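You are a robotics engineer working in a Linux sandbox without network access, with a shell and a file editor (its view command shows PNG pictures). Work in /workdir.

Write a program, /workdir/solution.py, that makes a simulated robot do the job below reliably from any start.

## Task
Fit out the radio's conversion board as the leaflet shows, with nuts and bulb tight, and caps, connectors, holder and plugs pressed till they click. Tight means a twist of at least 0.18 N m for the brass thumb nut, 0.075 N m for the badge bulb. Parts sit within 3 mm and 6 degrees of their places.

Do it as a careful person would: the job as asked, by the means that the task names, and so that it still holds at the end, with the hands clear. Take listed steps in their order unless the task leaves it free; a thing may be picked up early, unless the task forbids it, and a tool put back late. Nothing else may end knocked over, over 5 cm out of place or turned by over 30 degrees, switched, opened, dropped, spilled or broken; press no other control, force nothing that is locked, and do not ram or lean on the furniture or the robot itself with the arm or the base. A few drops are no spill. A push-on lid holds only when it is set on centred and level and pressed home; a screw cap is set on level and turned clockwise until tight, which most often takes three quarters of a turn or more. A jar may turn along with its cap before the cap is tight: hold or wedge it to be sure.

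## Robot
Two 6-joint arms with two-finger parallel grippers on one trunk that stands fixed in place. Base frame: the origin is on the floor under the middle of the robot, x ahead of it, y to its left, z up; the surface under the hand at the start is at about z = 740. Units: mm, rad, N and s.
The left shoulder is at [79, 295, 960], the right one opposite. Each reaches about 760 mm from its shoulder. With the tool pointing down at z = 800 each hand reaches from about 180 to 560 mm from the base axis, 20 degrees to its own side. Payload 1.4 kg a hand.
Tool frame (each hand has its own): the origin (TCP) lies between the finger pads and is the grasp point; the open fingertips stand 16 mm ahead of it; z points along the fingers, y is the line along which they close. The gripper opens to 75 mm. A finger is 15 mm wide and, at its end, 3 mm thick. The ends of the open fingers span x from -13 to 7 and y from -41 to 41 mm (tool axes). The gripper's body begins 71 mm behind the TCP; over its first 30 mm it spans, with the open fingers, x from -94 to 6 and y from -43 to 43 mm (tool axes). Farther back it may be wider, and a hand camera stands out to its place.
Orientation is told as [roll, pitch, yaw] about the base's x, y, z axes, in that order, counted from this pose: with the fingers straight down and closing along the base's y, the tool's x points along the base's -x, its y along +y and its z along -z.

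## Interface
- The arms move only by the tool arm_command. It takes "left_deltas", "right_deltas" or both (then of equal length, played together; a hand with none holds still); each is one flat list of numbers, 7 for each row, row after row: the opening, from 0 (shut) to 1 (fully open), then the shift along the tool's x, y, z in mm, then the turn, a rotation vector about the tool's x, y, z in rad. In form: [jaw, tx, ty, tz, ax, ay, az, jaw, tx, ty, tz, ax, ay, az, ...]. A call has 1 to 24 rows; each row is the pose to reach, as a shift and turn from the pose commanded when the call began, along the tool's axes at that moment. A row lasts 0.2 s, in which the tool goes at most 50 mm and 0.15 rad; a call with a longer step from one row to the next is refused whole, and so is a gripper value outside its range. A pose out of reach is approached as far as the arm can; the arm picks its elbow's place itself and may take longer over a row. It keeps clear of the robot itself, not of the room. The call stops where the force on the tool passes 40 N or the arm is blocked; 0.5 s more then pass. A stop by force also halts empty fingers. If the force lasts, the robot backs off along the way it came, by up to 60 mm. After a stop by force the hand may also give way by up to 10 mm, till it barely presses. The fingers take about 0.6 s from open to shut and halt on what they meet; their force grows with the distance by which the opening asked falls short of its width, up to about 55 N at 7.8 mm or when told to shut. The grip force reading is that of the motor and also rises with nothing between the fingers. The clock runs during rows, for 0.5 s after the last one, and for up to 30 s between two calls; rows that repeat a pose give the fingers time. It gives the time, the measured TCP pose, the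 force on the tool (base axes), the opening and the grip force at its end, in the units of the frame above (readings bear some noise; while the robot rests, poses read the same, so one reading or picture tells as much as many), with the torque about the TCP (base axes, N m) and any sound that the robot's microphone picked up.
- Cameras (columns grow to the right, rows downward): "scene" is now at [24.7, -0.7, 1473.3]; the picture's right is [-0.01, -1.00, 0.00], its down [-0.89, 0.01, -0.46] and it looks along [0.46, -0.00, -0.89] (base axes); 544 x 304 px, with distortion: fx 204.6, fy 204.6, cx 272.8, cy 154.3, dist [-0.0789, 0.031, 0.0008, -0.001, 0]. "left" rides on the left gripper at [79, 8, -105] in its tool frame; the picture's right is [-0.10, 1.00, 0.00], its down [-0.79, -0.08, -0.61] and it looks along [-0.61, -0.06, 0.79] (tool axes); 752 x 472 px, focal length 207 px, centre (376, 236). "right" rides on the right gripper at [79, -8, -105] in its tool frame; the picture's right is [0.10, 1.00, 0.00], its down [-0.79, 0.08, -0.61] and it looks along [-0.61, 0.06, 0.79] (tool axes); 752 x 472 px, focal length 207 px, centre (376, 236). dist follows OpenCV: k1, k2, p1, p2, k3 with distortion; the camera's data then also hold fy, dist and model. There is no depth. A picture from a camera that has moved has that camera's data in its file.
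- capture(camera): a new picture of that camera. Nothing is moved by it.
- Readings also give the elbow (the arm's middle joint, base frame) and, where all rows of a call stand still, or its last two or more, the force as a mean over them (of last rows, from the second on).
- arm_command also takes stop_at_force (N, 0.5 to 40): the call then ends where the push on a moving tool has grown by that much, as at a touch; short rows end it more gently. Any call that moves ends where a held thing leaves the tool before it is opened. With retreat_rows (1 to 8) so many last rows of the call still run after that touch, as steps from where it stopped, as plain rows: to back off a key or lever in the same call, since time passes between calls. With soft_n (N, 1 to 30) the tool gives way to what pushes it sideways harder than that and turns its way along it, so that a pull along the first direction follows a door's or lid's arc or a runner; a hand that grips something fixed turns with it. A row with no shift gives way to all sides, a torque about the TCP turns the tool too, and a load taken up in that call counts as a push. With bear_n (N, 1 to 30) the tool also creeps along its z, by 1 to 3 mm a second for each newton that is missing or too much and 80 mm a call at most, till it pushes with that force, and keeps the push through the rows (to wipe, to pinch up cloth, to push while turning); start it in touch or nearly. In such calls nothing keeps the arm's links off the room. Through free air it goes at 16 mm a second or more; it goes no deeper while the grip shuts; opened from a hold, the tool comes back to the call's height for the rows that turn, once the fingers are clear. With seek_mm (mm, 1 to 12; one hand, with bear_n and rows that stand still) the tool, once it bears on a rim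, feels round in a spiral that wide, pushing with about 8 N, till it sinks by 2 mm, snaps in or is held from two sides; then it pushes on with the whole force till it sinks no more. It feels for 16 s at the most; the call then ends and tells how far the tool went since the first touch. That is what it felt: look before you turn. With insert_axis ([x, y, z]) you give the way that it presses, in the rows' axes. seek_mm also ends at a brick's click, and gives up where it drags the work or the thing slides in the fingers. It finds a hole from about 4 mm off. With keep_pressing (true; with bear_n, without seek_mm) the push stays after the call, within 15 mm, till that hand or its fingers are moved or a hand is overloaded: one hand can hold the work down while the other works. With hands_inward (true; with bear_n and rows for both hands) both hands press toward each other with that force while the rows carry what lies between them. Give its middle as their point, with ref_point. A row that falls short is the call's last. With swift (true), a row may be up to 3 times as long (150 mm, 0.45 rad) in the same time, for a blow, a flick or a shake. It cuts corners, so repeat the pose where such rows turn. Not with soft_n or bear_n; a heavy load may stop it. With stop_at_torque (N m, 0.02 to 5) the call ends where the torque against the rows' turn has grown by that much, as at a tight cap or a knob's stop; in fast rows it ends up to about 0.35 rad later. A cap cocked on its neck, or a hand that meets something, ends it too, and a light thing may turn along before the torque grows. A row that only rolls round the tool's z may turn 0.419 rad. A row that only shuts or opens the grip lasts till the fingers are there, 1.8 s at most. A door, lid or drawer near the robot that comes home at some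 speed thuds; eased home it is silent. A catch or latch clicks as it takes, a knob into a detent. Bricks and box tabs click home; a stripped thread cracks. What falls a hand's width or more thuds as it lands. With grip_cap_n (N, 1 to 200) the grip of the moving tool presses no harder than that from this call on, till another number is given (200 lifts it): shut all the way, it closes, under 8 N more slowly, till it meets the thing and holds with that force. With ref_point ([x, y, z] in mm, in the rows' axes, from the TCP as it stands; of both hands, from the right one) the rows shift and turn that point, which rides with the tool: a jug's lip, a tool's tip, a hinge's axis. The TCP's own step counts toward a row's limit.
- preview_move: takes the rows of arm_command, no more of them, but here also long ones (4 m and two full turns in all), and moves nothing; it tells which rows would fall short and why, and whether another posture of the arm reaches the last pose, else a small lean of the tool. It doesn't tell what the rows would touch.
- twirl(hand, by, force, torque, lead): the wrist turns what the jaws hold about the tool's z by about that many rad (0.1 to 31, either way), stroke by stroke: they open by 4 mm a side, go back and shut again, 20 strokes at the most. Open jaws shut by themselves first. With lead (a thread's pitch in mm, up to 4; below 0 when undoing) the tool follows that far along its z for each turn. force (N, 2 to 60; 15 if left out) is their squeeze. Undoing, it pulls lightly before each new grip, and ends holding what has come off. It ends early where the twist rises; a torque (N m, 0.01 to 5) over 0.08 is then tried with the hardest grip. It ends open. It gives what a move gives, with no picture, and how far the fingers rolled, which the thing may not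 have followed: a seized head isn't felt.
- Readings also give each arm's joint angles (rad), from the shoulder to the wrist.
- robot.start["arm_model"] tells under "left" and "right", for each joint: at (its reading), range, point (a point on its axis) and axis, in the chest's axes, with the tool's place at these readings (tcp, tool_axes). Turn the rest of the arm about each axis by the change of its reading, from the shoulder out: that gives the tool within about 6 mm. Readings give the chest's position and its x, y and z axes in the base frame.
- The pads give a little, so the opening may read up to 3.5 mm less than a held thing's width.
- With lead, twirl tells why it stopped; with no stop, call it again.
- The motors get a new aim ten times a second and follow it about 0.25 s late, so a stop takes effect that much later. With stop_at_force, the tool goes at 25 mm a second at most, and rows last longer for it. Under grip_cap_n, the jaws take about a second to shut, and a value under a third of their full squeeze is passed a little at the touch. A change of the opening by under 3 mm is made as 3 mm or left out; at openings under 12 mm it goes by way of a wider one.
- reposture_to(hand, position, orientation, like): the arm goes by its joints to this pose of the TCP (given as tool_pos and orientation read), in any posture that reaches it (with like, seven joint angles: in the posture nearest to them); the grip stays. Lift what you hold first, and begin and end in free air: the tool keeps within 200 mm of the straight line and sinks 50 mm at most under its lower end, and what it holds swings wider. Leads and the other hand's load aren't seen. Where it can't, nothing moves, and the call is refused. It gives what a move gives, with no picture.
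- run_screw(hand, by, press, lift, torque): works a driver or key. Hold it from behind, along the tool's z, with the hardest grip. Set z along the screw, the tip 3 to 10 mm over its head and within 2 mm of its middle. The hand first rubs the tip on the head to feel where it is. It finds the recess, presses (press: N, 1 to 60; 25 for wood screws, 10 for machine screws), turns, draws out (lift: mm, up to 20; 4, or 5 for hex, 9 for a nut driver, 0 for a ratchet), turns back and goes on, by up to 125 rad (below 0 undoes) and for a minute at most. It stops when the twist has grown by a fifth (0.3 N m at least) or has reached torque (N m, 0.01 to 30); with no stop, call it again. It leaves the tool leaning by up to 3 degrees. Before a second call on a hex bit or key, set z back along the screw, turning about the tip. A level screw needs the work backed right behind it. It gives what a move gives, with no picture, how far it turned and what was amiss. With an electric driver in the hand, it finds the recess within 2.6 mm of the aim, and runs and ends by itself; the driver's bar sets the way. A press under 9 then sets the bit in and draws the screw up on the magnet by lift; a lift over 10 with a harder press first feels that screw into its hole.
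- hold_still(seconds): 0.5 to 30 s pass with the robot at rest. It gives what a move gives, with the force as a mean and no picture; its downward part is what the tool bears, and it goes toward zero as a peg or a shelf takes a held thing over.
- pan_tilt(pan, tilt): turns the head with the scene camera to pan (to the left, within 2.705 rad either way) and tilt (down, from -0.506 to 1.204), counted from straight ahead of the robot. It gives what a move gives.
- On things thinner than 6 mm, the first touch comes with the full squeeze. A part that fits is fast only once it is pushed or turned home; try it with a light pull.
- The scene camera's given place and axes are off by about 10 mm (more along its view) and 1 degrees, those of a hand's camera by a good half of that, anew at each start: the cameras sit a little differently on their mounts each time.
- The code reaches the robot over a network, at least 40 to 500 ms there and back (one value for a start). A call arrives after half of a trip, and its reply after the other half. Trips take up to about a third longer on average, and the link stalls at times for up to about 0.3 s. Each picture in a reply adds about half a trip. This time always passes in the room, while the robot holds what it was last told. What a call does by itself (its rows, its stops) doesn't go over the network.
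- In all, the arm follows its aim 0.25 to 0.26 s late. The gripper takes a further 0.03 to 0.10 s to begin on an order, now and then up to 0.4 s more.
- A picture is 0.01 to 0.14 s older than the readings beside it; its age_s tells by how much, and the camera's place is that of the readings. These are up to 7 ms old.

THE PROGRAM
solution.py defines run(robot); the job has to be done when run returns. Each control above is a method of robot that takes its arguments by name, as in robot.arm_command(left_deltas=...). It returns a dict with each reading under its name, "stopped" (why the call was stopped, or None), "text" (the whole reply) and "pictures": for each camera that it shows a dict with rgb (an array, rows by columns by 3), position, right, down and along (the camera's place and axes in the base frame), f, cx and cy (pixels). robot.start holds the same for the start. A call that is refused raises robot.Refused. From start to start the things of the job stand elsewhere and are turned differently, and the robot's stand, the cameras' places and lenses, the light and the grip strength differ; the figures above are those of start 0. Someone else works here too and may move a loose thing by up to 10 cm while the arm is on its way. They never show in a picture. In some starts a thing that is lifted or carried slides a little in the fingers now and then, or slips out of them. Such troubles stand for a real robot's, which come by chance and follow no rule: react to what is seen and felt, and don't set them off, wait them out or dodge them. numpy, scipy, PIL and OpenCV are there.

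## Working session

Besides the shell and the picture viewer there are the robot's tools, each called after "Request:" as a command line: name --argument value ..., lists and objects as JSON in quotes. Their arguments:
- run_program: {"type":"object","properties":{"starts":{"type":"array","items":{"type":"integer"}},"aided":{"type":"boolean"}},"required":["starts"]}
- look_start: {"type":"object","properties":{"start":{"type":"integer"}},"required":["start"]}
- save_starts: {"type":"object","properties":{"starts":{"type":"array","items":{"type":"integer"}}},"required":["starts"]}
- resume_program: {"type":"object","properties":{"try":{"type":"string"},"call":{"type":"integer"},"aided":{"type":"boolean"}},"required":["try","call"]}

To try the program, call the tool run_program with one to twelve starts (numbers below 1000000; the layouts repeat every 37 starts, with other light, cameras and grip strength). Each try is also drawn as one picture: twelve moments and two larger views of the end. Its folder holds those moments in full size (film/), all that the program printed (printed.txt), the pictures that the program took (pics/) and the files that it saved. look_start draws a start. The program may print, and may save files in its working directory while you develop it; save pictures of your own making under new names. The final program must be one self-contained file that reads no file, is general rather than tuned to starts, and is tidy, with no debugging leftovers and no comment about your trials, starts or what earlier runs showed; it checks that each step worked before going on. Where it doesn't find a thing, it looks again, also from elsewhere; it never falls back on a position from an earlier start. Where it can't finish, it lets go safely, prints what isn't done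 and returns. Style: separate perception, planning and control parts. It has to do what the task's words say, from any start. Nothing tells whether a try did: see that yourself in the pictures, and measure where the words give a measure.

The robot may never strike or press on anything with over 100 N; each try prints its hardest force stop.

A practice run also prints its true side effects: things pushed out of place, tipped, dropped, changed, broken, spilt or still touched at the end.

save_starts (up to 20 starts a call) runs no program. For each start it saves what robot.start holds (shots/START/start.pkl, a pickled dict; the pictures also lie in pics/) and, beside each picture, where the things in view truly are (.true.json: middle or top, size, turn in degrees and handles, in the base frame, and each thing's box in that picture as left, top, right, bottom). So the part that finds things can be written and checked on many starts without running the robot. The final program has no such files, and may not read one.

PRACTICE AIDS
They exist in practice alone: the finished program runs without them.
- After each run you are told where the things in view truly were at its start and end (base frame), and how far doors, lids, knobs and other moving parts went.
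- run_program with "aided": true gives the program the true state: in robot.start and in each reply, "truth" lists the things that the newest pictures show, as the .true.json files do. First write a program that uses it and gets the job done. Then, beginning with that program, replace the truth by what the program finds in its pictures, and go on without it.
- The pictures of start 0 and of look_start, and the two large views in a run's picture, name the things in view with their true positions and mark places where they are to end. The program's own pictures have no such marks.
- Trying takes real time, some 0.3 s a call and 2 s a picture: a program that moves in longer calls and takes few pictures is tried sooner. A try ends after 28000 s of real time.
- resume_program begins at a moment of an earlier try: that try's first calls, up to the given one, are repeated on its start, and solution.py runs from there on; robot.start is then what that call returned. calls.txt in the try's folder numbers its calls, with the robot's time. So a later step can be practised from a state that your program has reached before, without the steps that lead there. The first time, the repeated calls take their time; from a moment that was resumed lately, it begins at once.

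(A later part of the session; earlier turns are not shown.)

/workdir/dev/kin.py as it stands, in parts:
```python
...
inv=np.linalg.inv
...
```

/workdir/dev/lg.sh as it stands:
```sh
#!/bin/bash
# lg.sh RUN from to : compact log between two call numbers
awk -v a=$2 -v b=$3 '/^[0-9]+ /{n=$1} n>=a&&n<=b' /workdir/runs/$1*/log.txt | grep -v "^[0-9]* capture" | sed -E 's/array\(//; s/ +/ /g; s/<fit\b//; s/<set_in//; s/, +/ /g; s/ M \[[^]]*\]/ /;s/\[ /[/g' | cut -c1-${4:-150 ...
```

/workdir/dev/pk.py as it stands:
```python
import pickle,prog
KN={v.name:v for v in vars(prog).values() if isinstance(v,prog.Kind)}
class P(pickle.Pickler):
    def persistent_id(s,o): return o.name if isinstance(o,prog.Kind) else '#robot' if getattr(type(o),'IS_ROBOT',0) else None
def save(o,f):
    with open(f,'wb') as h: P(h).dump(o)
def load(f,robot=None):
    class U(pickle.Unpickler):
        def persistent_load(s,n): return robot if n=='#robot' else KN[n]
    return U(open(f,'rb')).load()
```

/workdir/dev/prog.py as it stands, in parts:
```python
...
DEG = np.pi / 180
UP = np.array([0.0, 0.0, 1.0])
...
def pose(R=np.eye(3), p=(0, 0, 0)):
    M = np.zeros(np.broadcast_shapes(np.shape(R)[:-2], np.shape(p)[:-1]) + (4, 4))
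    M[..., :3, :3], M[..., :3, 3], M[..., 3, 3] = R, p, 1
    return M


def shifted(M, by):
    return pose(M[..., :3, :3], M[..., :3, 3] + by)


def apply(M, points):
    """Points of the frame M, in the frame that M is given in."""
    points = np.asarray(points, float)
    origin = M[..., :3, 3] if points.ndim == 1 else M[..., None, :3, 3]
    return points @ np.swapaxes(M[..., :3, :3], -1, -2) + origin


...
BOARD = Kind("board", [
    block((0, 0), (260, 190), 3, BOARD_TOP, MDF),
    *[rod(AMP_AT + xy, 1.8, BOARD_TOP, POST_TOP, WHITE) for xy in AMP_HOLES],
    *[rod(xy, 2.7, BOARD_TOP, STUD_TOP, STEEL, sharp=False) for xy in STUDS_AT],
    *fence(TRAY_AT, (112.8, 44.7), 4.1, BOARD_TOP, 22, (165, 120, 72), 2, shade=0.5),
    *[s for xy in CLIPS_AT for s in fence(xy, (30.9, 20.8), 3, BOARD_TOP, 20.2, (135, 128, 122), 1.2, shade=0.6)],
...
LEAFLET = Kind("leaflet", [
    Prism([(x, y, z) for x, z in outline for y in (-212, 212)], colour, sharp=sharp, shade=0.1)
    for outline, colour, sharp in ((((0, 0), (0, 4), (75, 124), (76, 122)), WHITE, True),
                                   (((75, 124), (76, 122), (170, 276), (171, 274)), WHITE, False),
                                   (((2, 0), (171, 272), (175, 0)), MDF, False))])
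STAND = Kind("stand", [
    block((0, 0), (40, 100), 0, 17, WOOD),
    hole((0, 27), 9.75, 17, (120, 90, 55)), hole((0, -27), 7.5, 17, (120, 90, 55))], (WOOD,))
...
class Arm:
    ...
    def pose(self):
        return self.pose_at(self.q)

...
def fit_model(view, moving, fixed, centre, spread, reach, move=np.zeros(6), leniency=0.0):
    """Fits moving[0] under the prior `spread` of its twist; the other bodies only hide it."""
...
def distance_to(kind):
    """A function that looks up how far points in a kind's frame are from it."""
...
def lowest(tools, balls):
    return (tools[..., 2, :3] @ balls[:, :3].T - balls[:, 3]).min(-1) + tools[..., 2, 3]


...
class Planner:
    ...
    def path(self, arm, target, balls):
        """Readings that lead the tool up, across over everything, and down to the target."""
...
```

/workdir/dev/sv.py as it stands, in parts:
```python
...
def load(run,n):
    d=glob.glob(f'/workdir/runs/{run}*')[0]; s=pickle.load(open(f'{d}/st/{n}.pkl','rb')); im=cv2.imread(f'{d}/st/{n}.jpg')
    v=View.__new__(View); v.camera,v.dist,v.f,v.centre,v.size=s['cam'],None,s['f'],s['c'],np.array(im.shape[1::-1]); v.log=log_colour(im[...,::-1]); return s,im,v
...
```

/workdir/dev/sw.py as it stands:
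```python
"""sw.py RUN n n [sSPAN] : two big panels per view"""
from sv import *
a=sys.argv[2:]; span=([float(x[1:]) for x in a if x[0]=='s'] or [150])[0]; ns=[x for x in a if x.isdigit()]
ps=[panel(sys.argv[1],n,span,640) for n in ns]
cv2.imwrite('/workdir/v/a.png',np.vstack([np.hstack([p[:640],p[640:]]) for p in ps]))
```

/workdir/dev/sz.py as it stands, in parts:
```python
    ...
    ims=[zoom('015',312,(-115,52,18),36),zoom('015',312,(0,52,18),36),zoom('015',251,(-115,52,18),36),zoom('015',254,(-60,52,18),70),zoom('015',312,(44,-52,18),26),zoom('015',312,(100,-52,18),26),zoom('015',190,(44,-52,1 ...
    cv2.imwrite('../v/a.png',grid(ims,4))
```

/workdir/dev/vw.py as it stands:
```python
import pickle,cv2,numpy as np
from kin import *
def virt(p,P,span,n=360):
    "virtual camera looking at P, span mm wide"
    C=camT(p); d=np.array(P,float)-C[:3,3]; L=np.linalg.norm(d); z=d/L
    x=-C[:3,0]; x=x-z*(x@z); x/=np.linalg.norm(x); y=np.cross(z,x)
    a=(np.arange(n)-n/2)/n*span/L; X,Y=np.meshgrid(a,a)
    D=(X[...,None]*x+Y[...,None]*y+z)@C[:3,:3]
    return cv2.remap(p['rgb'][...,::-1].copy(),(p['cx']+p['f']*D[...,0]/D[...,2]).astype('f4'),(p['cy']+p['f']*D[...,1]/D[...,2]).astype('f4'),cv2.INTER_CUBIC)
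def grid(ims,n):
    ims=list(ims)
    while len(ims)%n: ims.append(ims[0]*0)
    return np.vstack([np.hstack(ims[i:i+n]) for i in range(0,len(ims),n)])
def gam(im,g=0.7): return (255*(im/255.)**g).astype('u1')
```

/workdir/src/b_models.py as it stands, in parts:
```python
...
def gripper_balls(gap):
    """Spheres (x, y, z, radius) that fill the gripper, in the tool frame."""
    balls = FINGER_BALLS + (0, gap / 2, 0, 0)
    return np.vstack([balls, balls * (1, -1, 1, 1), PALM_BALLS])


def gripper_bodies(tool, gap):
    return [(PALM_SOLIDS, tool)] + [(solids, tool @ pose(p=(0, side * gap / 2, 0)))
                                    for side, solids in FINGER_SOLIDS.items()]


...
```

```bash
cd /workdir && sed -n 1,235p src/d_vision.py
```

```text
# ======================================================================================
# Perception: reading pictures
# ======================================================================================

def log_colour(rgb):
    return np.log(np.asarray(rgb, "f4") + 20)


class View:
    """A picture, white-balanced on the mat, and the pose of its camera."""

    def __init__(self, picture, camera):
        self.camera, self.dist = camera, picture.get("dist")
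        self.f = np.array([picture["f"], picture.get("fy", picture["f"])])
        self.centre = np.array([picture["cx"], picture["cy"]])
        rgb = picture["rgb"].astype("f4")
        self.size = np.array(rgb.shape[1::-1])
        r, g, b = (coarse := rgb[::4, ::4].reshape(-1, 3)).T
        teal = coarse[(g > 1.15 * r) & (b > 1.15 * r) & (abs(b - g) < 0.25 * g) & (g > 45)]
        if len(teal) > 200:
            rgb *= MAT / np.median(teal, axis=0)
        self.log = log_colour(rgb)

    @property
    def eye(self):
        return self.camera[:3, 3]

    def project(self, points):
        p = (points - self.eye) @ self.camera[:3, :3]
        xy = p[..., :2] / np.maximum(p[..., 2:], 1e-3)
        if self.dist is not None:
            r2 = np.minimum((xy ** 2).sum(-1, keepdims=True), 4)
            xy = xy * (1 + self.dist[0] * r2 + self.dist[1] * r2 ** 2)
        return self.centre + self.f * xy

    def rays(self, uv):
        xy = (uv - self.centre) / self.f
        return unit(np.concatenate([xy, np.ones_like(xy[..., :1])], -1) @ self.camera[:3, :3].T)

    def on_level(self, uv, z):
        rays = self.rays(uv)
        return self.eye + rays * (z - self.eye[2]) / np.minimum(rays[..., 2:], -1e-3)

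    def shows(self, uv, margin=4):
        return ((uv > margin) & (uv < self.size - margin)).all(-1)

    def sample(self, uv):
        u, v = np.moveaxis(uv - 0.5, -1, 0).astype("f4")
        return cv2.remap(self.log, u, v, cv2.INTER_LINEAR, borderMode=cv2.BORDER_REPLICATE)

    def pixel_size(self, point):
        return max((point - self.eye) @ self.camera[:3, 2], 20) / self.f[0]


def cast(eye, rays, bodies):
    """Range, colour and index of the body (-1 for the mat) that each ray meets first."""
    depth = np.full(len(rays), np.inf)
    colour, which = np.tile(np.array(MAT, float), (len(rays), 1)), np.full(len(rays), -1)
    for index, (solids, M) in enumerate(bodies):
        origin, local = (eye - M[:3, 3]) @ M[:3, :3], rays @ M[:3, :3]
        middles = np.array([s.middle for s in solids]) - origin
        outside = (middles ** 2).sum(1) - [s.radius ** 2 for s in solids]
        near = middles @ local.T > np.where(outside > 0, np.sqrt(abs(outside)), -np.inf)[:, None]
        for k in np.flatnonzero(near.any(1)):
            solid, i = solids[k], np.flatnonzero(near[k])
            t, normals = solid.hit(origin, local[i])
            first = t < depth[i]
            i = i[first]
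            depth[i], which[i] = t[first], index
            colour[i] = solid.looks(rays[i], normals[first] @ M[:3, :3].T)
    return depth, colour, which


class Edges:
    """Points on the visible edges of bodies[0], and how well the picture matches the
    expected change of colour across each at shifts of up to `reach` pixels. Shadows upset
    the colours: a change of the right shape but another colour counts by `leniency`."""
    HALF = 7
    TAPER = np.hanning(2 * HALF + 3)[2:-2] ** 0.5

    def __init__(self, view, bodies, reach, leniency=0.0):
        self.view, self.leniency, self.count = view, leniency, 0
        points, along = self._visible_points(bodies)
        if not len(points):
            return
        uv = view.project(points)
        tangent = unit(view.project(points + 0.1 * along) - uv)
        normal = tangent[:, ::-1] * (1, -1)
        rays = view.rays(self._across(uv, normal, self.HALF))
        colours = cast(view.eye, rays.reshape(-1, 3), bodies)[1].reshape(rays.shape)
        expected = np.diff(log_colour(ndimage.gaussian_filter1d(colours, 1.3, 1, mode="nearest")),
                           axis=1) * self.TAPER[:, None]
        plain = norm(expected[:, self.HALF - 2:self.HALF + 1], axis=(1, 2)) > 0.045
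        self.points, self.uv, self.normal = points[plain], uv[plain], normal[plain]
        self.count, self.shifts = len(self.uv), np.arange(-int(2 * reach), int(2 * reach) + 1) / 2
        if self.count:
            self._match(expected[plain], tangent[plain])

    def _visible_points(self, bodies):
        view, (solids, M) = self.view, bodies[0]
        eye = apply(inv(M), view.eye)
        dots = [d for s in solids if s.sharp
                for d in s.outline(eye, 2.8 * view.pixel_size(apply(M, s.middle)))]
        if not dots:
            return [], []
        points = apply(M, np.vstack([d[0] for d in dots]))
        along = np.vstack([d[1] for d in dots]) @ M[:3, :3].T
        sight = points - view.eye
        seen = view.shows(view.project(points))
        seen[seen] = cast(view.eye, unit(sight[seen]), bodies)[0] > norm(sight[seen], axis=1) - 0.7
        return points[seen], along[seen]

    @staticmethod
    def _across(uv, normal, half):
        return uv[:, None] + (np.arange(-half, half)[:, None] + 0.5) / 2 * normal[:, None]

    def _match(self, expected, tangent):
        line = self._across(self.uv, self.normal, self.HALF + len(self.shifts) // 2)
        seen = np.diff(sum(self.view.sample(line + a * tangent[:, None]) for a in (-1, 0, 1)) / 3, axis=1)
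        windows = np.lib.stride_tricks.sliding_window_view(seen, 2 * self.HALF - 1, axis=1)
        size = norm(expected, axis=(1, 2))[:, None]
        shape = np.linalg.svd(expected, full_matrices=False)[0][:, :, 0] * self.TAPER
        self.response = np.maximum(np.einsum("nsck,nkc->ns", windows, expected * self.TAPER[:, None]) / size,
                                   self.leniency * norm(np.einsum("nsck,nk->nsc", windows, shape), axis=2))
        energy = np.einsum("nsck,nsck,k->ns", windows, windows, self.TAPER ** 2)
        self.likeness = self.response / np.sqrt(energy + ((0.25 - 0.15 * self.leniency) * size) ** 2 + 0.03 ** 2)

    def peaks(self, near, width):
        """For each point the best match close to the shift `near`: its shift and quality."""
        r, rows = self.response, np.arange(self.count)
        quality = np.zeros_like(r)
        quality[:, 1:-1] = self.likeness[:, 1:-1] ** 2 * (r[:, 1:-1] >= np.maximum(r[:, :-2], r[:, 2:]))
        k = (quality * np.exp(-0.5 * ((self.shifts - near[:, None]) / width) ** 2)).argmax(1)
        k = k.clip(1, len(self.shifts) - 2)
        a, b, c = (r[rows, k + i] for i in (-1, 0, 1))
        return (self.shifts[k] + 0.25 * np.clip((a - c) / np.minimum(a - 2 * b + c, -1e-6), -1, 1),
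                quality[rows, k])

    def best_shift(self):
        """The shifts of all points under the best slide and turn of the whole outline."""
        reach = self.shifts[-1]
        step = max(reach / 12, 0.75)
        votes = ndimage.gaussian_filter1d(self.likeness ** 3, 1.6 * step, axis=1)
        line = np.arange(-reach, reach + 0.1, step)
        slides = np.stack(np.meshgrid(line, line), -1).reshape(-1, 2) @ self.normal.T
        arm = self.uv - self.uv.mean(0)
        turn = arm[:, 0] * self.normal[:, 1] - arm[:, 1] * self.normal[:, 0]
        trials = np.vstack([slides + turn * a * min(2 * step / (abs(turn).max() + 1), 0.1)
                            for a in (0, -1, 1, -2, 2, -3, 3)])
        k = np.clip(np.round(2 * (trials + reach)).astype(int), 0, len(self.shifts) - 1)
        return trials[votes[np.arange(self.count), k].sum(1).argmax()]

    def share(self, good):
        """The share of good points, with extra weight on the direction that has the fewest."""
        weights = (self.normal @ rot("z", np.arange(12) * 15 * DEG)[:, :2, 0].T) ** 2 + 1e-3
        return (good.mean() + (good @ weights / weights.sum(0)).min()) / 2

    def jacobian(self, centre):
        """Shift of each point in pixels for a twist of the body about `centre`."""
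        R = self.view.camera[:3, :3]
        p = (self.points - self.view.eye) @ R
        pull = np.c_[self.normal, -(self.normal * p[:, :2]).sum(1) / p[:, 2]] * self.view.f[0] / p[:, 2:]
        return np.c_[pull @ R.T, np.cross(self.points - centre, pull @ R.T)]


@dataclass
class Fit:
    """The outcome of fitting a model to a picture, as a twist from where it was expected."""
    move: np.ndarray
    H: np.ndarray
    g: np.ndarray
    count: int
    share: float        # of the edge points that were found
    surprise: float     # the squared size of the move, in spreads


def search_reach(view, centre, size, spread):
    """How many pixels the edges of a body of that size may lie from where they are expected."""
    doubt = np.sqrt(np.trace(spread[:3, :3]) / 2 + np.trace(spread[3:, 3:]) * size ** 2 / 4)
    return max(2.5 * doubt / view.pixel_size(centre), 2.5)


def fit_model(view, moving, fixed, centre, spread, reach, move=np.zeros(6), leniency=0.0):
    """Fits moving[0] under the prior `spread` of its twist; the other bodies only hide it."""
    prior = inv(spread)
    for rounds_left in range(6, -1, -1):
        step = twist(move, centre)
        edges = Edges(view, [(s, step @ M) for s, M in moving] + fixed, reach, leniency)
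        if edges.count < 8:
            return None
        J, before = edges.jacobian(apply(step, centre)), move
        shift = edges.best_shift() if reach > 4.5 else np.zeros(edges.count)
        for width in np.geomspace(reach / 2.2, max(reach / 12, 0.5), 8):
            found, quality = edges.peaks(shift, 1.5 * width)
            weight = quality / (1 + ((found - shift) / width) ** 2) ** 2 / 0.5 ** 2
            H, g = J.T @ (J * weight[:, None]), J.T @ (weight * (found + J @ before))
            move = np.linalg.solve(H + prior, g)
            shift = J @ (move - before)
        good = (quality > 0.35) & (abs(found - shift) < 0.9)
        if not rounds_left or reach <= 2.5 and (abs(shift).max() < 0.7 or good.mean() < 0.25):
            return Fit(move, H, g, edges.count, edges.share(good), move @ prior @ move)
        reach = max(reach / 2.5, 2.5)


def picture_noise(view, thing):
    """What a fit cannot tell for flaws of model and picture: a twist about the middle."""
    pixel, sight = view.pixel_size(thing.middle), thing.middle - view.eye
    angle = 0.3 * pixel / thing.kind.radius
    noise = np.diag([(0.15 * pixel) ** 2] * 3 + [angle ** 2] * 3)
    noise[:3, :3] += np.outer(sight, sight) * (angle * (5 if thing.held else 1)) ** 2
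    return noise


def plan_view(view, z, cell=4.0):
    """The picture laid out on the level z: log colours and the (x, y) of each cell."""
    xy = np.stack(np.meshgrid(np.arange(120, 900, cell), np.arange(-520, 560, cell), indexing="ij"), -1)
    uv = view.project(np.dstack([xy, np.full(xy.shape[:2], z)]))
    return view.sample(uv) * view.shows(uv, 0)[..., None], xy


def find_outline(view, z, evidence, template, yaws):
    """The level pose at which template(x, y) agrees best with evidence(red, green, blue)."""
    plan, xy = plan_view(view, z)
    field = np.pad(evidence(*np.moveaxis(plan, -1, 0)).astype("f4"), 60)
    cells = np.stack(np.meshgrid(*[np.arange(-60, 61) * 4.0] * 2, indexing="ij"), -1)
    best = -np.inf, None
    for R in rot("z", yaws):
        pattern = template(*np.moveaxis(cells @ R[:2, :2], -1, 0)).astype("f4")
        score = cv2.matchTemplate(field, pattern / abs(pattern).sum(), cv2.TM_CCORR)
        at = np.unravel_index(score.argmax(), score.shape)
        if score[at] > best[0]:
            best = score[at], pose(R, (*xy[at], TABLE))
    return best
```

```bash
cd /workdir/dev && cat > z2.py <<'E'
"""z2.py RUN from to: narrow and wide board fits"""
from sv import *
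import os
np.set_printoptions(precision=1,suppress=True,linewidth=200)
def fam(s):
    B=[M for k,M,h in s['things'] if k=='board'][0]; mv=[(BOARD.solids,B)]; ot=list(gripper_bodies(s['tool'],s['gap']))
    for k,M,h in s['things']:
        if k=='board': continue
        p=apply(inv(B)@M,pk.KN[k].middle)
        (mv if not h and abs(p[0])<130 and abs(p[1])<95 else ot).append((pk.KN[k].solids,M))
    return B,mv,ot
def fit(v,s,sd,reach,ang=0.4,move=np.zeros(6)):
    B,mv,ot=fam(s); c=apply(s['tool'],(0,0,20))
    return fit_model(v,mv,ot,c,np.diag(np.square([sd,sd,sd*.7,ang*DEG,ang*DEG,ang*DEG])),reach,move,0.8)
if __name__=='__main__':
  run=sys.argv[1]
  for n in range(int(sys.argv[2]),int(sys.argv[3])):
    if not os.path.exists(f'/workdir/runs/{run}/st/{n}.pkl'): continue
    s,im,v=load(run,n); B=fam(s)[0]; p=apply(inv(B),s['tool'][:3,3])
    if abs(p[0])>130 or abs(p[1])>100: continue
    o=[fit(v,s,*a) for a in((0.8,3.5),(2.5,8),(4,14,1))]
    print(n,*[f'| {f.count} {f.share:.2f} {f.move*[1,1,1,57,57,57]}' if f else '|' for f in o])
E
OMP_NUM_THREADS=1 python z2.py 030_start3 60 190
```

```text
64 | 857 0.78 [ 1.1  0.   0.4 -0.3  0.8  0.2] | 858 0.76 [ 1.2  0.2  0.6 -0.4  0.8  0.3] | 857 0.76 [ 1.5  0.4  0.7 -0.6  0.9  0.3]
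66 | 836 0.71 [-0.3  0.7 -0.   0.2  0.3  0.2] | 836 0.72 [-0.2  0.9  0.1  0.   0.3  0.3] | 838 0.72 [ 0.1  1.6  0.5 -0.5  0.4  0.4]
68 | 785 0.66 [-0.4 -0.  -0.4  0.3  0.1 -0.1] | 786 0.66 [-0.4  0.1 -0.5  0.2  0.1 -0. ] | 787 0.68 [-0.2  0.2 -0.5  0.2  0.2  0. ]
72 | 713 0.59 [-0.5  0.5 -0.1  0.3 -0.  -0.1] | 712 0.57 [-0.5  0.6 -0.1  0.3 -0.  -0.1] | 708 0.61 [ 0.2  1.8  0.8 -0.8  0.   0.6]
75 | 769 0.65 [ 0.3 -0.6  0.9  0.2 -0.1 -0.1] | 767 0.65 [ 0.3 -0.6  1.   0.2 -0.1 -0.1] | 766 0.70 [ 1.5  1.2  1.9 -1.1  0.3  0.6]
87 | 918 0.61 [ 0.6 -1.3  1.4  0.1 -0.8 -0.9] | 918 0.60 [ 0.6 -1.4  1.5  0.1 -0.8 -0.9] | 921 0.76 [ 3.4 -1.5  1.5  0.1  0.1 -0.1]
89 | 899 0.67 [-1.   0.5  0.5 -0.   0.1  0. ] | 900 0.65 [-1.1  0.8  0.4 -0.1 -0.   0.1] | 899 0.64 [-1.1  0.9  0.4 -0.  -0.   0.1]
91 | 859 0.66 [-0.8  0.2  0.8 -0.1 -0.2  0. ] | 860 0.65 [-0.8  0.3  0.8 -0.1 -0.2  0. ] | 860 0.65 [-0.8  0.3  0.8 -0.1 -0.2  0. ]
94 | 849 0.67 [ 0.2 -1.   0.1 -0.1 -0.1 -0.1] | 851 0.67 [ 0.2 -1.   0.1 -0.1 -0.1 -0.1] | 851 0.67 [ 0.2 -1.   0.1 -0.1 -0.1 -0.1]
97 | 821 0.73 [-0.5  0.9  1.6  0.1  0.1  0.1] | 818 0.73 [-0.5  0.9  1.6  0.1  0.   0.1] | 817 0.74 [-0.5  0.9  1.6  0.1  0.   0.1]
107 | 907 0.59 [-0.7 -1.8  1.9  0.2 -0.3 -0.8] | 906 0.59 [-0.8 -1.9  2.5  0.1 -0.4 -0.8] | 956 0.71 [ 1.8 -0.9  1.4  0.2 -0.  -0.3]
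109 | 967 0.59 [-0.4  0.3 -0.9 -0.1  0.2  0.2] | 964 0.60 [-0.4  0.2 -1.  -0.1  0.2  0.2] | 965 0.59 [-0.4  0.2 -1.  -0.1  0.2  0.2]
111 | 983 0.61 [-0.2 -0.1  0.3  0.  -0.  -0.1] | 981 0.64 [-0.  -0.   0.2  0.   0.  -0.1] | 980 0.63 [-0.2 -0.1  0.3  0.  -0.  -0.1]
115 | 946 0.64 [-0.4 -0.2 -0.2 -0.   0.1  0.1] | 945 0.64 [-0.5 -0.2 -0.3 -0.   0.1  0.1] | 945 0.64 [-0.5 -0.2 -0.3 -0.   0.1  0.1]
118 | 1079 0.65 [ 0.2  0.6  1.3  0.  -0.   0. ] | 1079 0.64 [ 0.2  0.6  1.4  0.  -0.1  0. ] | 1079 0.64 [ 0.2  0.6  1.4  0.  -0.1  0. ]
129 | 665 0.63 [-0.5  0.2  0.5  0.2 -0.1 -0.1] | 665 0.63 [-0.6  0.3  0.5  0.2 -0.2 -0.1] | 665 0.64 [-0.4  0.5  0.3  0.3 -0.2  0. ]
131 | 684 0.40 [-0.3  0.2  1.9  0.6 -0.9  0.4] | 681 0.53 [-0.3  0.6  1.9  0.5 -0.3  0.3] | 684 0.59 [-0.3  1.2  2.1  0.2 -0.1 -0. ]
133 | 681 0.59 [-0.5  0.2  0.  -0.1  0.1 -0.2] | 681 0.59 [-0.5  0.2  0.1 -0.1  0.1 -0.2] | 681 0.59 [-0.5  0.2  0.1 -0.1  0.1 -0.2]
137 | 633 0.51 [-0.2  0.   0.3  0.3 -0.2  0.2] | 628 0.57 [-0.1  0.7  0.3 -0.   0.1 -0.1] | 628 0.58 [-0.1  0.7  0.3 -0.   0.1 -0.1]
143 | 560 0.46 [-0.5  0.1  0.3  0.1 -0.2 -0. ] | 557 0.45 [-0.5  0.2  0.4  0.1 -0.3 -0. ] | 574 0.48 [-0.5 -0.1 -0.3  0.3  0.1  0.1]
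146 | 727 0.49 [ 0.2  0.3  1.   0.4 -0.2  0.4] | 704 0.65 [-0.   0.9  1.3  0.1 -0.1  0.1] | 704 0.65 [-0.   0.9  1.3  0.1 -0.1  0.1]
156 | 725 0.56 [ 1.1 -1.6  0.4  0.5  0.2 -0.2] | 728 0.72 [2.2 1.6 0.  0.1 0.6 0.2] | 728 0.72 [ 2.3  1.6 -0.1  0.1  0.7  0.2]
158 | 800 0.56 [-0.2  0.2 -0.4  0.1  0.3  0.1] | 753 0.77 [-0.6  3.1 -0.7 -0.1  0.3  0.4] | 753 0.76 [-0.6  3.2 -0.7 -0.1  0.3  0.4]
160 | 705 0.52 [-0.4  0.7  0.3  0.1  0.3  0.1] | 705 0.53 [-0.6  1.   0.6  0.1  0.1  0.2] | 691 0.77 [-0.9  3.8  0.3 -0.1  0.1  0.5]
167 | 724 0.53 [ 0.1 -0.2 -0.3  0.1  0.2  0. ] | 716 0.76 [-0.4  2.9 -0.5 -0.1  0.2  0.4] | 715 0.76 [-0.4  3.  -0.5 -0.1  0.2  0.4]
173 | 706 0.55 [ 0.4 -0.2  0.4  0.1  0.   0. ] | 692 0.75 [ 0.3  2.1  0.2 -0.   0.1  0.2] | 692 0.75 [ 0.3  2.2  0.2 -0.   0.1  0.2]
178 | 726 0.53 [-0.4  0.4 -0.3  0.1  0.2  0. ] | 719 0.74 [-0.6  3.1 -0.5 -0.   0.2  0.3] | 717 0.74 [-0.6  3.2 -0.5 -0.   0.3  0.3]
186 | 703 0.52 [-0.1 -0.4  0.1  0.   0.2  0. ] | 691 0.79 [-0.5  2.5 -0.1 -0.1  0.1  0.3] | 691 0.80 [-0.5  2.5 -0.1 -0.1  0.2  0.3]
```

```bash
cd /workdir && ./dev/lg.sh 030_start3 517 552 135 | sed 's/stops so far.*//' | grep -v "settle" | tail -62; cd dev; OMP_NUM_THREADS=1 python z2.py 030_start3 525 560
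```

```text
 fit board 129 0.46 4 [-0.4 -0.9 -1.8 -0.1 0.2 0.1]
 fit board 251 0.13 53 [253.6 -123.8 -2. -0.2 0.1 -4.1]
 LEG cap [536. -131. 746.] right yaw -36 tilt 40 -> yaw -88 tilt -50 final lean -0.00 width 12 
520 674s r travel<pick<fetch 7 [522.2 -111.6 790.2] F [-3.3 -1.1 0.5]  gap 26.3 0.0
 fit board 430 0.71 30 [-2.2 -1.4 0.5 0. 0.1 -0.5]
 fit board 424 0.73 2 [-2.2 -1.4 0.5 0. 0.1 -0.6]
 fit cap 65 0.81 3 [4.4 -3.2 -2.3 0.1 0.1 -0.2]
522 675s r glide<pick<fetch 2 [522. -113. 776.8] F [-2.5 -2.1 2.4]  gap 26.3 0.1
523 676s r glide<pick<fetch 3 [522.4 -112.6 763. ] F [-0.1 -0.5 3.2]  gap 26.3 0.1
 fit board 470 0.70 3 [-1. 0. -1.1 -0.1 0.1 0. ]
 fit cap 68 0.76 2 [3.4 -2.3 -1. -0.2 -0.2 -0.2]
529 683s r close<pick<fetch 2 [522.7 -112.9 762.1] F [-2.56 -0.2 6.08]  gap 10.8 50.6
530 685s r glide<rise<pick 3 [522.7 -115.5 781.5] F [4.1 2.6 -2.3]  gap 10.7 50.9
 fit cap 45 0.77 1 [7.7 -5. -2.5 -0.5 -0.7 -0.5]
532 689s r travel<come_over 19 [531.4 -66.4 848.8] F [-0.7 -0.7 1.4]  gap 10.7 50.9
 fit board 1051 0.85 6 [-2.3 2.1 -0.4 0.1 0.1 0.4]
 fit cap 50 0.61 1 [0.5 2.3 -8.5 0.3 0.5 -0. ]
 fit cap 56 0.81 6 [1.2 5.8 -19.9 -8.8 -0.1 -0.1]
534 691s r glide<come_over 5 [530.7 -64.2 802.7] F [-5.2 -0.3 1.7]  gap 10.7 51.1
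 at [-0.9 0.8 22.6 0.3 0.2 0. ]
 fit board 1147 0.81 7 [-1.2 1. 0.4 -0. 0.2 0.3]
 fit amplifier 743 0.72 9 [0.2 -0. -1.2 -0.6 -0.2 0.1]
 fit cap 48 0.52 1 [0.5 2.6 -9.6 -0.1 0.5 -0. ]
 fit cap 44 0.79 4 [1.1 6.3 -22.1 -6.7 0. -0. ]
 SLID
 seen [-1.4 1.9 23.2 0.2 6.4 -0. ] slid [2.5 -1.4 -5.8] sd [0.2 0.9]
536 694s r glide 8 [529.5 -60.5 792.2] F [3.8 -0.8 -0.3]  gap 10.7 51.2
 at [3. 1.6 15.2 0.1 -1.1 0. ]
 fit board 1121 0.80 2 [-0.9 0.7 0.4 0.1 0.1 0.1]
 fit amplifier 726 0.74 4 [0.4 0.7 -0.9 -0.3 -0.2 0.1]
 fit cap 47 0.75 4 [1.2 10.2 -24.9 -2.7 -0.1 0. ]
 seen [3.1 2.6 14.8 0.1 1.2 0. ] slid [2.5 -1.8 -8.1] sd [0.2 0.9]
 at [1.5 -0.3 14.9 0.4 -0.2 0. ]
 at [0.8 -0.5 14.8 0.2 -0.3 -0. ]
 at [0.6 -0.2 14.6 -0. -0.4 0. ]
541 700s r glide 4 [530.7 -61.5 789.1] F [-7.2 -1.3 10.3]  gap 10.7 51.0
 at [1.5 0.3 13.1 0.1 -2.2 -0. ]
 MISSED [0.23 0.62] next [0. -1.]
542 701s r glide 4 [531.2 -63.5 791.9] F [2.9 0.4 -1.3]  gap 10.7 51.1
 at [-0.4 0. 15.6 0.2 -0.8 -0. ]
543 702s r glide 2 [531.2 -63.9 791. ] F [-4.7 -0.3 2.6]  gap 10.7 51.5
 at [-0.8 0.1 14.7 0.2 -0.9 0. ]
 fit board 1091 0.80 2 [-0.7 -0.2 -0.8 -0. 0. 0.1]
 fit amplifier 687 0.70 4 [0.3 0.3 -0.8 -0.1 -0.2 -0.1]
 fit cap 45 0.66 3 [1. 10.7 -23.4 -1.8 -0. 0. ]
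 fit cap 45 0.70 3 [0.9 9.8 -22. -4.7 -0.1 0. ]
 seen [0.7 1.1 14.9 0.2 0.4 -0. ] slid [2.5 -2.1 -9.5] sd [0.2 0.8]
 at [-0.3 0.4 15.6 -0.4 -0.1 -0. ]
 at [-0.5 0.7 15. -0.4 -0.2 -0. ]
 at [-0.8 0.7 14.8 -0.3 -0.5 0. ]
 at [-0.7 -0.2 14.4 0.5 -0.3 -0. ]
549 710s r glide 4 [530.5 -63.7 789.1] F [-10.1 -2.9 17.4]  gap 10.7 50.5
 at [-0.4 0.7 13.9 0.4 -1.6 0. ]
 MISSED [0.18 -0.69] next [-0.5 1.5]
550 711s r glide 4 [530.2 -61.6 791. ] F [4.1 -2.2 0.7]  gap 10.7 50.6
 at [-0.3 0. 15.4 -0.1 -0.4 -0. ]
551 712s r glide 2 [530.3 -61.7 790.2] F [-1.5 -2.2 4.1]  gap 10.7 51.1
 at [-0.2 0. 14.6 -0.1 -0.4 -0. ]
 fit board 1071 0.79 2 [-1.2 0.9 -0.6 -0.1 0.1 0.1]
 fit amplifier 691 0.72 3 [0.1 0.8 -1. -0.1 -0.2 -0. ]
 fit cap 44 0.73 3 [1.1 10.1 -21.2 -1.8 -0.1 -0. ]
 seen [0.2 0.7 14.8 -0.2 0.8 -0. ] slid [2.5 -2.4 -10.9] sd [0.2 0.8]
533 | 1054 0.88 [-0.5  1.9 -0.1  0.   0.4  0.6] | 1050 0.84 [-1.6  2.4 -1.   0.1  0.1  0.4] | 1051 0.86 [-1.3  2.3 -0.9  0.1  0.2  0.4]
535 | 1147 0.83 [-0.1  1.2  0.7 -0.1  0.3  0.4] | 1148 0.83 [ 0.   1.2  1.  -0.2  0.3  0.5] | 1147 0.82 [ 0.   1.2  1.  -0.2  0.3  0.5]
537 | 1124 0.81 [-0.4  0.7  0.3  0.1  0.2  0.2] | 1124 0.81 [-0.4  0.7  0.4  0.1  0.2  0.2] | 1124 0.82 [-0.3  0.7  0.4  0.   0.2  0.2]
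544 | 1091 0.81 [-0.5 -0.2 -0.7 -0.   0.1  0.1] | 1088 0.80 [-0.6 -0.2 -0.8  0.   0.1  0.1] | 1091 0.81 [-0.6 -0.2 -0.8  0.   0.1  0.1]
552 | 1076 0.81 [-0.5  0.9 -0.3 -0.1  0.3  0.2] | 1074 0.79 [-0.9  0.9 -0.4 -0.1  0.1  0.1] | 1071 0.79 [-0.8  0.9 -0.4 -0.1  0.2  0.1]
559 | 1072 0.85 [-0.1  0.5 -0.2 -0.1  0.4  0.3] | 1071 0.85 [-0.3  0.5 -0.4 -0.1  0.4  0.3] | 1071 0.85 [-0.3  0.5 -0.4 -0.1  0.4  0.3]
```

```bash
cd /workdir/dev && python sw.py 030_start3 544 s150; sed -n 95,186p ../src/b_models.py
```

```text
                yield self.centre + r * spokes[:, :, 0] + z * UP, spokes[:, :, 1]
        e = eye - self.centre
        cosine = (self.r0 + self.flare * (e[2] - self.z0)) / norm(e[:2])
        if abs(cosine) < 1:
            for u in rot("z", np.arctan2(e[1], e[0]) + np.arccos(cosine) * np.r_[1, -1])[:, :, 0]:
                yield from _dots_on_line(self.centre + u * self.r0 + self.z0 * UP,
                                         self.centre + u * self.r1 + self.z1 * UP, step)

    def distance(self, points):
        p = points - self.centre
        out = norm(p[..., :2], axis=-1) - max(self.r0, self.r1)
        over = np.maximum(self.z0 - p[..., 2], p[..., 2] - self.z1)
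        return np.where((out > 0) & (over > 0), np.hypot(out, over), np.maximum(out, over))


def _dots_on_line(a, b, step):
    length = norm(b - a)
    if length > 0.8 * step:
        n = min(int(length / step) + 1, 40)
        yield a + np.outer((np.arange(n) + 0.7) / (n + 0.4), b - a), np.tile(unit(b - a), (n, 1))


def slab(xy, size, z0, z1):
    return [(xy[0] + i * size[0] / 2, xy[1] + j * size[1] / 2, z)
            for i in (-1, 1) for j in (-1, 1) for z in (z0, z1)]


def block(xy, size, z0, z1, colour, **looks):
    return Prism(slab(xy, size, z0, z1), colour, **looks)


def rod(xy, radius, z0, z1, colour, **looks):
    return Cone(xy, (z0, radius), (z1, radius), colour, **looks)


def hole(xy, radius, z, colour):
    return rod(xy, radius, z - 0.05, z + 0.05, colour)


def lathe(profile, colour, **looks):
    return [Cone((0, 0), a, b, colour, **looks) for a, b in zip(profile, profile[1:]) if b[0] > a[0]]


def fence(xy, inner, wall, z0, z1, colour, bevel, **looks):
    """Four walls round a pocket, with a bevel that leads into it."""
    section = [(0, z0), (0, z1 - bevel), (bevel, z1), (wall, z1), (wall, z0)]
    return [Prism([(xy[0] + i * (inner[0] / 2 + out), xy[1] + j * (inner[1] / 2 + out), z)
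                   for out, z in section for i, j in ends], colour, **looks)
            for ends in (((1, 1), (1, -1)), ((-1, 1), (-1, -1)), ((1, 1), (-1, 1)), ((1, -1), (-1, -1)))]


# One finger by levels along the tool's z: (z, rear edge, thickness); the front edge is at x = 6.
FINGER = np.array([(15.4, -4.7, 3.2), (0, -17.4, 5.7), (-8, -22.6, 7), (-40, -43.5, 19.7), (-62, -90, 23)])
FINGER_FRONT, FULL_GAP = 6.0, 75.0


def finger(side, gap):
    return [Prism([(x, side * (gap / 2 + y), z) for z, rear, thick in FINGER[levels]
                   for x in (FINGER_FRONT, rear) for y in (0, thick)], GREY, sharp=sharp, shade=0)
            for levels, sharp in ((slice(0, 3), True), (slice(2, 4), True), (slice(3, 5), False))]


FINGER_SOLIDS = {side: finger(side, 0) for side in (1, -1)}
PALM_SOLIDS = [block((-44, 0), (100, 90), -100, -62, GREY)]
CAMERA_AT = np.array([79.0, 0.0, -105.0])
TRUNK_FRONT, TRUNK_TOP = 168.0, 905.0


def _finger_balls():
    for z in (13.8, 11, 7.5, 4, 0, -5, -11, -18, -26, -35, -45, -55):
        rear, thick = (np.interp(-z, -FINGER[:, 0], FINGER[:, k]) for k in (1, 2))
        r = thick / 2
        for x in np.linspace(FINGER_FRONT - r, rear + r, int((FINGER_FRONT - rear) / thick) + 2):
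            yield x, r, z, r


FINGER_BALLS = np.array(list(_finger_balls()))
PALM_BALLS = np.array(
    [(x, y, z, 10) for x in np.linspace(-85, -3, 6) for y in np.linspace(-36, 36, 5) for z in (-71, -92)]
    + [(-44, 0, z, r) for z, r in ((-125, 36), (-165, 36), (-205, 40), (-240, 48))]
    + [(x, 0, -126, 13) for x in (10, 30, 50)] + [(86, y, -115, 21.5) for y in (-8, 8)])


def gripper_balls(gap):
    """Spheres (x, y, z, radius) that fill the gripper, in the tool frame."""
    balls = FINGER_BALLS + (0, gap / 2, 0, 0)
    return np.vstack([balls, balls * (1, -1, 1, 1), PALM_BALLS])


def gripper_bodies(tool, gap):
    return [(PALM_SOLIDS, tool)] + [(solids, tool @ pose(p=(0, side * gap / 2, 0)))
                                    for side, solids in FINGER_SOLIDS.items()]
```

View /workdir/v/a.png

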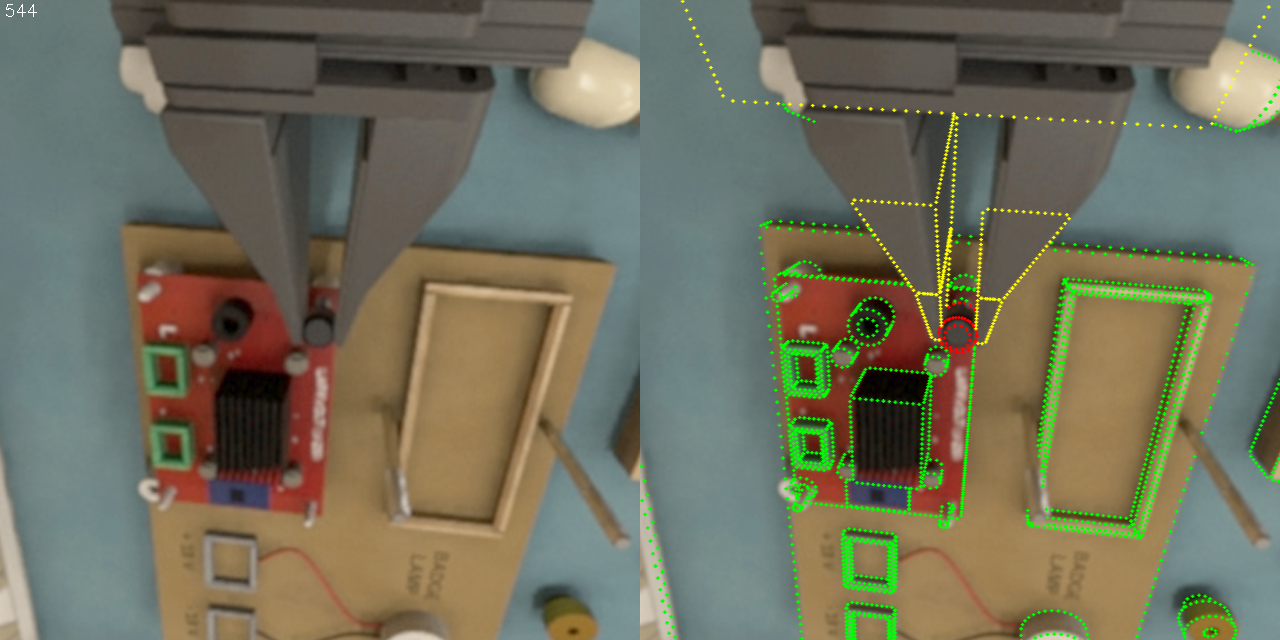

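```bash
cd /workdir && grep -B2 "MISSED" runs/030_start3/log.txt | grep "^[0-9]" | awk '$1>517 && $1<1300' | cut -c1-130 | awk 'NR%3==1'; grep "LEG cap" runs/030_start3/log.txt | head -30
```

```text
541 700s r glide<set_in<fit 4 [530.7 -61.5 789.1] F [-7.2 -1.3 10.3] M [-0.85 -0.05 -0.23] gap 10.7 51.0
564 728s r glide<set_in<fit 5 [530.2 -65.4 794. ] F [-10.5  -6.4  22.9] M [-2.48 -0.22 -0.94] gap 10.7 51.2
588 758s r glide<set_in<fit 5 [530.1 -62.7 792.8] F [ -8.7 -12.1  27.8] M [-3.25 -0.2  -1.11] gap 10.7 50.8
628 808s r glide<set_in<fit 4 [530.  -63.2 791.1] F [-9.5 -5.2 16.7] M [-1.7  -0.2  -0.66] gap 10.5 51.2
644 826s r glide<set_in<fit 4 [529.9 -60.3 791.6] F [-5.2 -5.2 15.9] M [-1.63 -0.04 -0.4 ] gap 10.5 51.0
668 855s r glide<set_in<fit 4 [533.  -63.4 791.3] F [-10.7  -8.   20.4] M [-2.27 -0.15 -0.9 ] gap 10.5 50.6
712 916s r glide<set_in<fit 4 [531.  -61.1 790.4] F [ 2.2 -2.9 10. ] M [-1.37 -0.02 -0.2 ] gap 10.7 51.0
725 930s r glide<set_in<fit 4 [530.2 -65.7 789.4] F [-2.2 -4.4 13.5] M [-1.46  0.03 -0.33] gap 10.7 50.9
767 987s r glide<set_in<fit 4 [530.2 -63.3 792.9] F [-7.7 -2.5 11.8] M [-1.04 -0.07 -0.44] gap 10.7 51.1
781 1002s r glide<set_in<fit 4 [532.2 -65.1 793.2] F [-9.7 -4.8 16.5] M [-1.6  -0.06 -0.65] gap 10.7 50.7
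804 1030s r glide<set_in<fit 4 [527.8 -64.4 793.4] F [-8.6 -3.1 18. ] M [-1.68 -0.15 -0.65] gap 10.7 50.9
872 1125s r glide<set_in<fit 4 [530.9 -63.8 789.7] F [-8.9 -4.7 13.2] M [-1.4  -0.12 -0.54] gap 10.5 51.1
887 1142s r glide<set_in<fit 4 [528.7 -65.9 791. ] F [-9.4 -2.9 14. ] M [-1.25 -0.08 -0.55] gap 10.5 51.0
901 1157s r glide<set_in<fit 4 [529.7 -63.3 790.9] F [-8.2 -6.4 17.1] M [-1.78 -0.21 -0.65] gap 10.5 50.8
952 1228s r glide<set_in<fit 5 [529.1 -64.9 799.7] F [-11.4 -14.   27.6] M [-3.03 -0.18 -1.21] gap 10.5 51.6
976 1259s r glide<set_in<fit 5 [530.  -63.9 798.3] F [ -7.  -14.8  27.9] M [-3.43 -0.12 -1.26] gap 10.5 50.9
1024 1320s r glide<set_in<fit 5 [529.4 -64.4 800.5] F [ -4.3 -10.3  19.7] M [-2.38 -0.08 -0.9 ] gap 10.5 51.2
1048 1352s r glide<set_in<fit 5 [529.3 -63.4 799. ] F [-10.1 -12.6  27.2] M [-3.12 -0.16 -1.15] gap 10.5 50.4
1072 1383s r glide<set_in<fit 5 [529.1 -64.2 799.3] F [-11.7 -13.1  27.9] M [-3.19 -0.16 -1.22] gap 10.5 51.0
1132 1461s r glide<set_in<fit 4 [525.9  51.2 808.9] F [-4.3 -5.7  3.7] M [-0.07  0.07  0.02] gap 10.7 50.9
1150 1482s r glide<set_in<fit 4 [523.9  51.9 809.1] F [0.7 1.3 4.5] M [-0.01  0.11  0.06] gap 10.7 51.2
1216 1567s r glide<set_in<fit 4 [597.3 -54.7 800.1] F [2.9 1.2 9.8] M [-0.04  0.13 -0.02] gap 10.7 51.1
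1233 1587s r glide<set_in<fit 4 [597.2 -51.  799.5] F [ 0.7 -0.3  3.2] M [-0.01  0.02  0.06] gap 10.7 50.6
  LEG cap [668.  24. 746.] left yaw -25 tilt 44 -> yaw -70 tilt 44 [352.  67. 746.] width 24.25 askew
  LEG cap [ 536. -131.  746.] right yaw -36 tilt 40 -> yaw -88 tilt -50 final lean -0.00 width 12 
  LEG cap [ 538. -136.  746.] right yaw -36 tilt 40 -> yaw -88 tilt -50 final lean -0.00 width 12 
  LEG cap [346.  66. 746.] right yaw 115 tilt 40 -> yaw -89 tilt -50 final lean -0.00 width 12 
  LEG cap [ 540. -140.  746.] right yaw -35 tilt 40 -> yaw -88 tilt -50 final lean -0.00 width 12 
  LEG cap [ 401. -322.  746.] right yaw 77 tilt -30 -> yaw 47 tilt 60 final lean -0.00 width 12 
  LEG cap [348.  71. 746.] right yaw 117 tilt 40 -> yaw -88 tilt -50 final lean -0.00 width 12 
  LEG cap [ 541. -142.  746.] right yaw -35 tilt 35 -> yaw -88 tilt -55 final lean -0.00 width 12 
  LEG cap [ 543. -144.  746.] right yaw -32 tilt 35 -> yaw -88 tilt -55 final lean -0.00 width 12 
  LEG cap [ 543. -145.  746.] right yaw -30 tilt 40 -> yaw -90 tilt -40 [ 455. -261.  741.] width 12 
  LEG cap [ 453. -261.  748.] right yaw -90 tilt -35 -> yaw 152 tilt -35 final lean -0.00 width 12 
  LEG cap [350.  75. 746.] right yaw 118 tilt 40 -> yaw -90 tilt -40 [ 455. -261.  741.] width 12 
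  LEG cap [ 454. -261.  748.] right yaw -0 tilt 30 -> yaw 32 tilt 30 final lean -0.00 width 12 
  LEG cap [ 456. -260.  747.] right yaw -0 tilt 30 -> yaw 32 tilt 30 final lean -0.00 width 12 
  LEG cap [ 400. -319.  745.] right yaw 77 tilt -35 -> yaw 32 tilt 55 final lean -0.00 width 12 
  LEG cap [ 501. -412.  746.] right yaw 29 tilt -0 -> yaw 90 tilt -0 [ 455. -253.  746.] width 12 
  LEG cap [ 456. -259.  746.] right yaw -86 tilt -40 -> yaw 2 tilt 50 final lean -0.00 width 12 
  LEG cap [ 399. -318.  746.] right yaw 79 tilt -30 -> yaw 60 tilt 50 [349.  59. 741.] width 12 
  LEG cap [ 454. -258.  746.] right yaw -85 tilt -40 -> yaw 2 tilt 50 final lean -0.00 width 12 
  LEG cap [ 399. -319.  746.] right yaw 79 tilt -5 -> yaw -105 tilt -5 [ 437. -323.  746.] width 12 
  LEG cap [ 433. -328.  746.] right yaw -105 tilt -40 -> yaw 2 tilt 50 final lean -0.00 width 12 
```

```bash
cd /workdir/dev && cat > z3.py <<'E'
"""z3.py RUN n [dz]: clearance of the gripper to each thing"""
from sv import *
np.set_printoptions(precision=1,suppress=True,linewidth=200)
s,im,v=load(sys.argv[1],sys.argv[2]); T=shifted(s['tool'],float((sys.argv+[0])[3])*UP); b=gripper_balls(s['gap']); P=apply(T,b[:,:3])
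print('tool',T[:3,3],'lowest',lowest(T,b))
for k,M,h in s['things']:
    K=pk.KN[k]; d=distance_to(K)(apply(inv(M),P))-b[:,3]
    if d.min()<40: print(k,apply(M,K.middle),M[2,:3],'clear',d.min().round(1),'ball',b[d.argmin()])
print([k for k,M,h in s['things']])
E
python z3.py 030_start3 544; cat ../runs/030_start3/sum.txt | head -4
```

```text
tool [540.  -79.4 796. ] lowest 749.4862193332602
board [525.2  43.1 779. ] [-0.  0.  1.] clear 4.1 ball [-4.3  7.1 13.8  1.7]
lamp holder [ 594.6 -136.4  753.1] [-1.  0.  0.] clear 11.7 ball [-43.8  15.6 -45.   10.2]
spacer [540.4 -67.5 761.9] [-0.  0.  1.] clear 14.1 ball [-6.4  7.3 11.   2. ]
bulb [ 452.  -146.   751.1] [-1. -0.  0.] clear 32.1 ball [-68.6 -36.  -71.   10. ]
cap [539.6 -67.5 792.1] [0. 0. 1.] clear -0.6 ball [-0.   7.1 13.8  1.7]
amplifier [570.9 -17.1 780.8] [-0. -0.  1.] clear 12.0 ball [-9.   7.6  7.5  2.2]
['board', 'leaflet', 'cap', 'clamp bar', 'stand', 'lever connector', 'lamp holder', 'spacer', 'thumb nut', 'plug', 'power supply', 'lever connector', 'thumb nut', 'bulb', 'spacer', 'terminal block', 'terminal block', 'cap', 'cap', 'spacer', 'spacer', 'amplifier', 'cap']
find_board 0
explore 4
missing []
gather 31 H l
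```

```bash
cd /workdir/dev && cat > z4.py <<'E'
from prog import *
import pk,pickle
from vw import grid
ims=[]
for i in range(10):
    job=pk.load(f'ex{i}.pkl',None); sc=job.scene; im=np.full((330,440,3),255,'u1')
    P=lambda p:(np.c_[220-p[:,1]*.4,330-(p[:,0]-130)*.44]).astype('i4')
    for t in sc.things:
        c=apply(t.pose,t.kind.corners); col={STAND:(0,0,255),BOARD:(0,150,0),LEAFLET:(150,150,150)}.get(t.kind,(0,0,0))
        cv2.polylines(im,[cv2.convexHull(P(c))],True,col,2 if t.kind is STAND else 1)
        if t.kind is STAND: print(i,sc.board.pose[:2,3].round(),apply(inv(sc.board.pose),t.middle).round(), 'leaflet',sc.leaflet.pose[:2,3].round())
    for s in(1,-1):
        a=np.linspace(-2,2,60); cv2.polylines(im,[P(np.c_[79+500*np.cos(a),295*s+500*np.sin(a)])],False,(255,180,180),1)
    cv2.putText(im,str(i),(4,16),0,.55,(0,0,0),1); cv2.rectangle(im,(0,0),(439,329),0); ims.append(im)
cv2.imwrite('../v/a.png',grid(ims[:9],3))
E
python z4.py
```

```text
0 [477.  78.] [  72. -153.    8.] leaflet [645.  47.]
1 [579.  36.] [  71. -150.    9.] leaflet [740.  18.]
2 [503. 104.] [  92. -135.    8.] leaflet [707. 130.]
3 [524.  46.] [-84. 150.   9.] leaflet [707.  19.]
4 [555. 131.] [  69. -140.    8.] leaflet [742. 176.]
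5 [480. -14.] [  70. -155.    8.] leaflet [651.  -1.]
6 [531. 132.] [  66. -170.    9.] leaflet [686. 109.]
7 [521.  50.] [  30. -137.    8.] leaflet [716. 112.]
8 [539.  37.] [  86. -167.    9.] leaflet [694.  37.]
9 [515.  31.] [  70. -155.    9.] leaflet [686.  64.]
```

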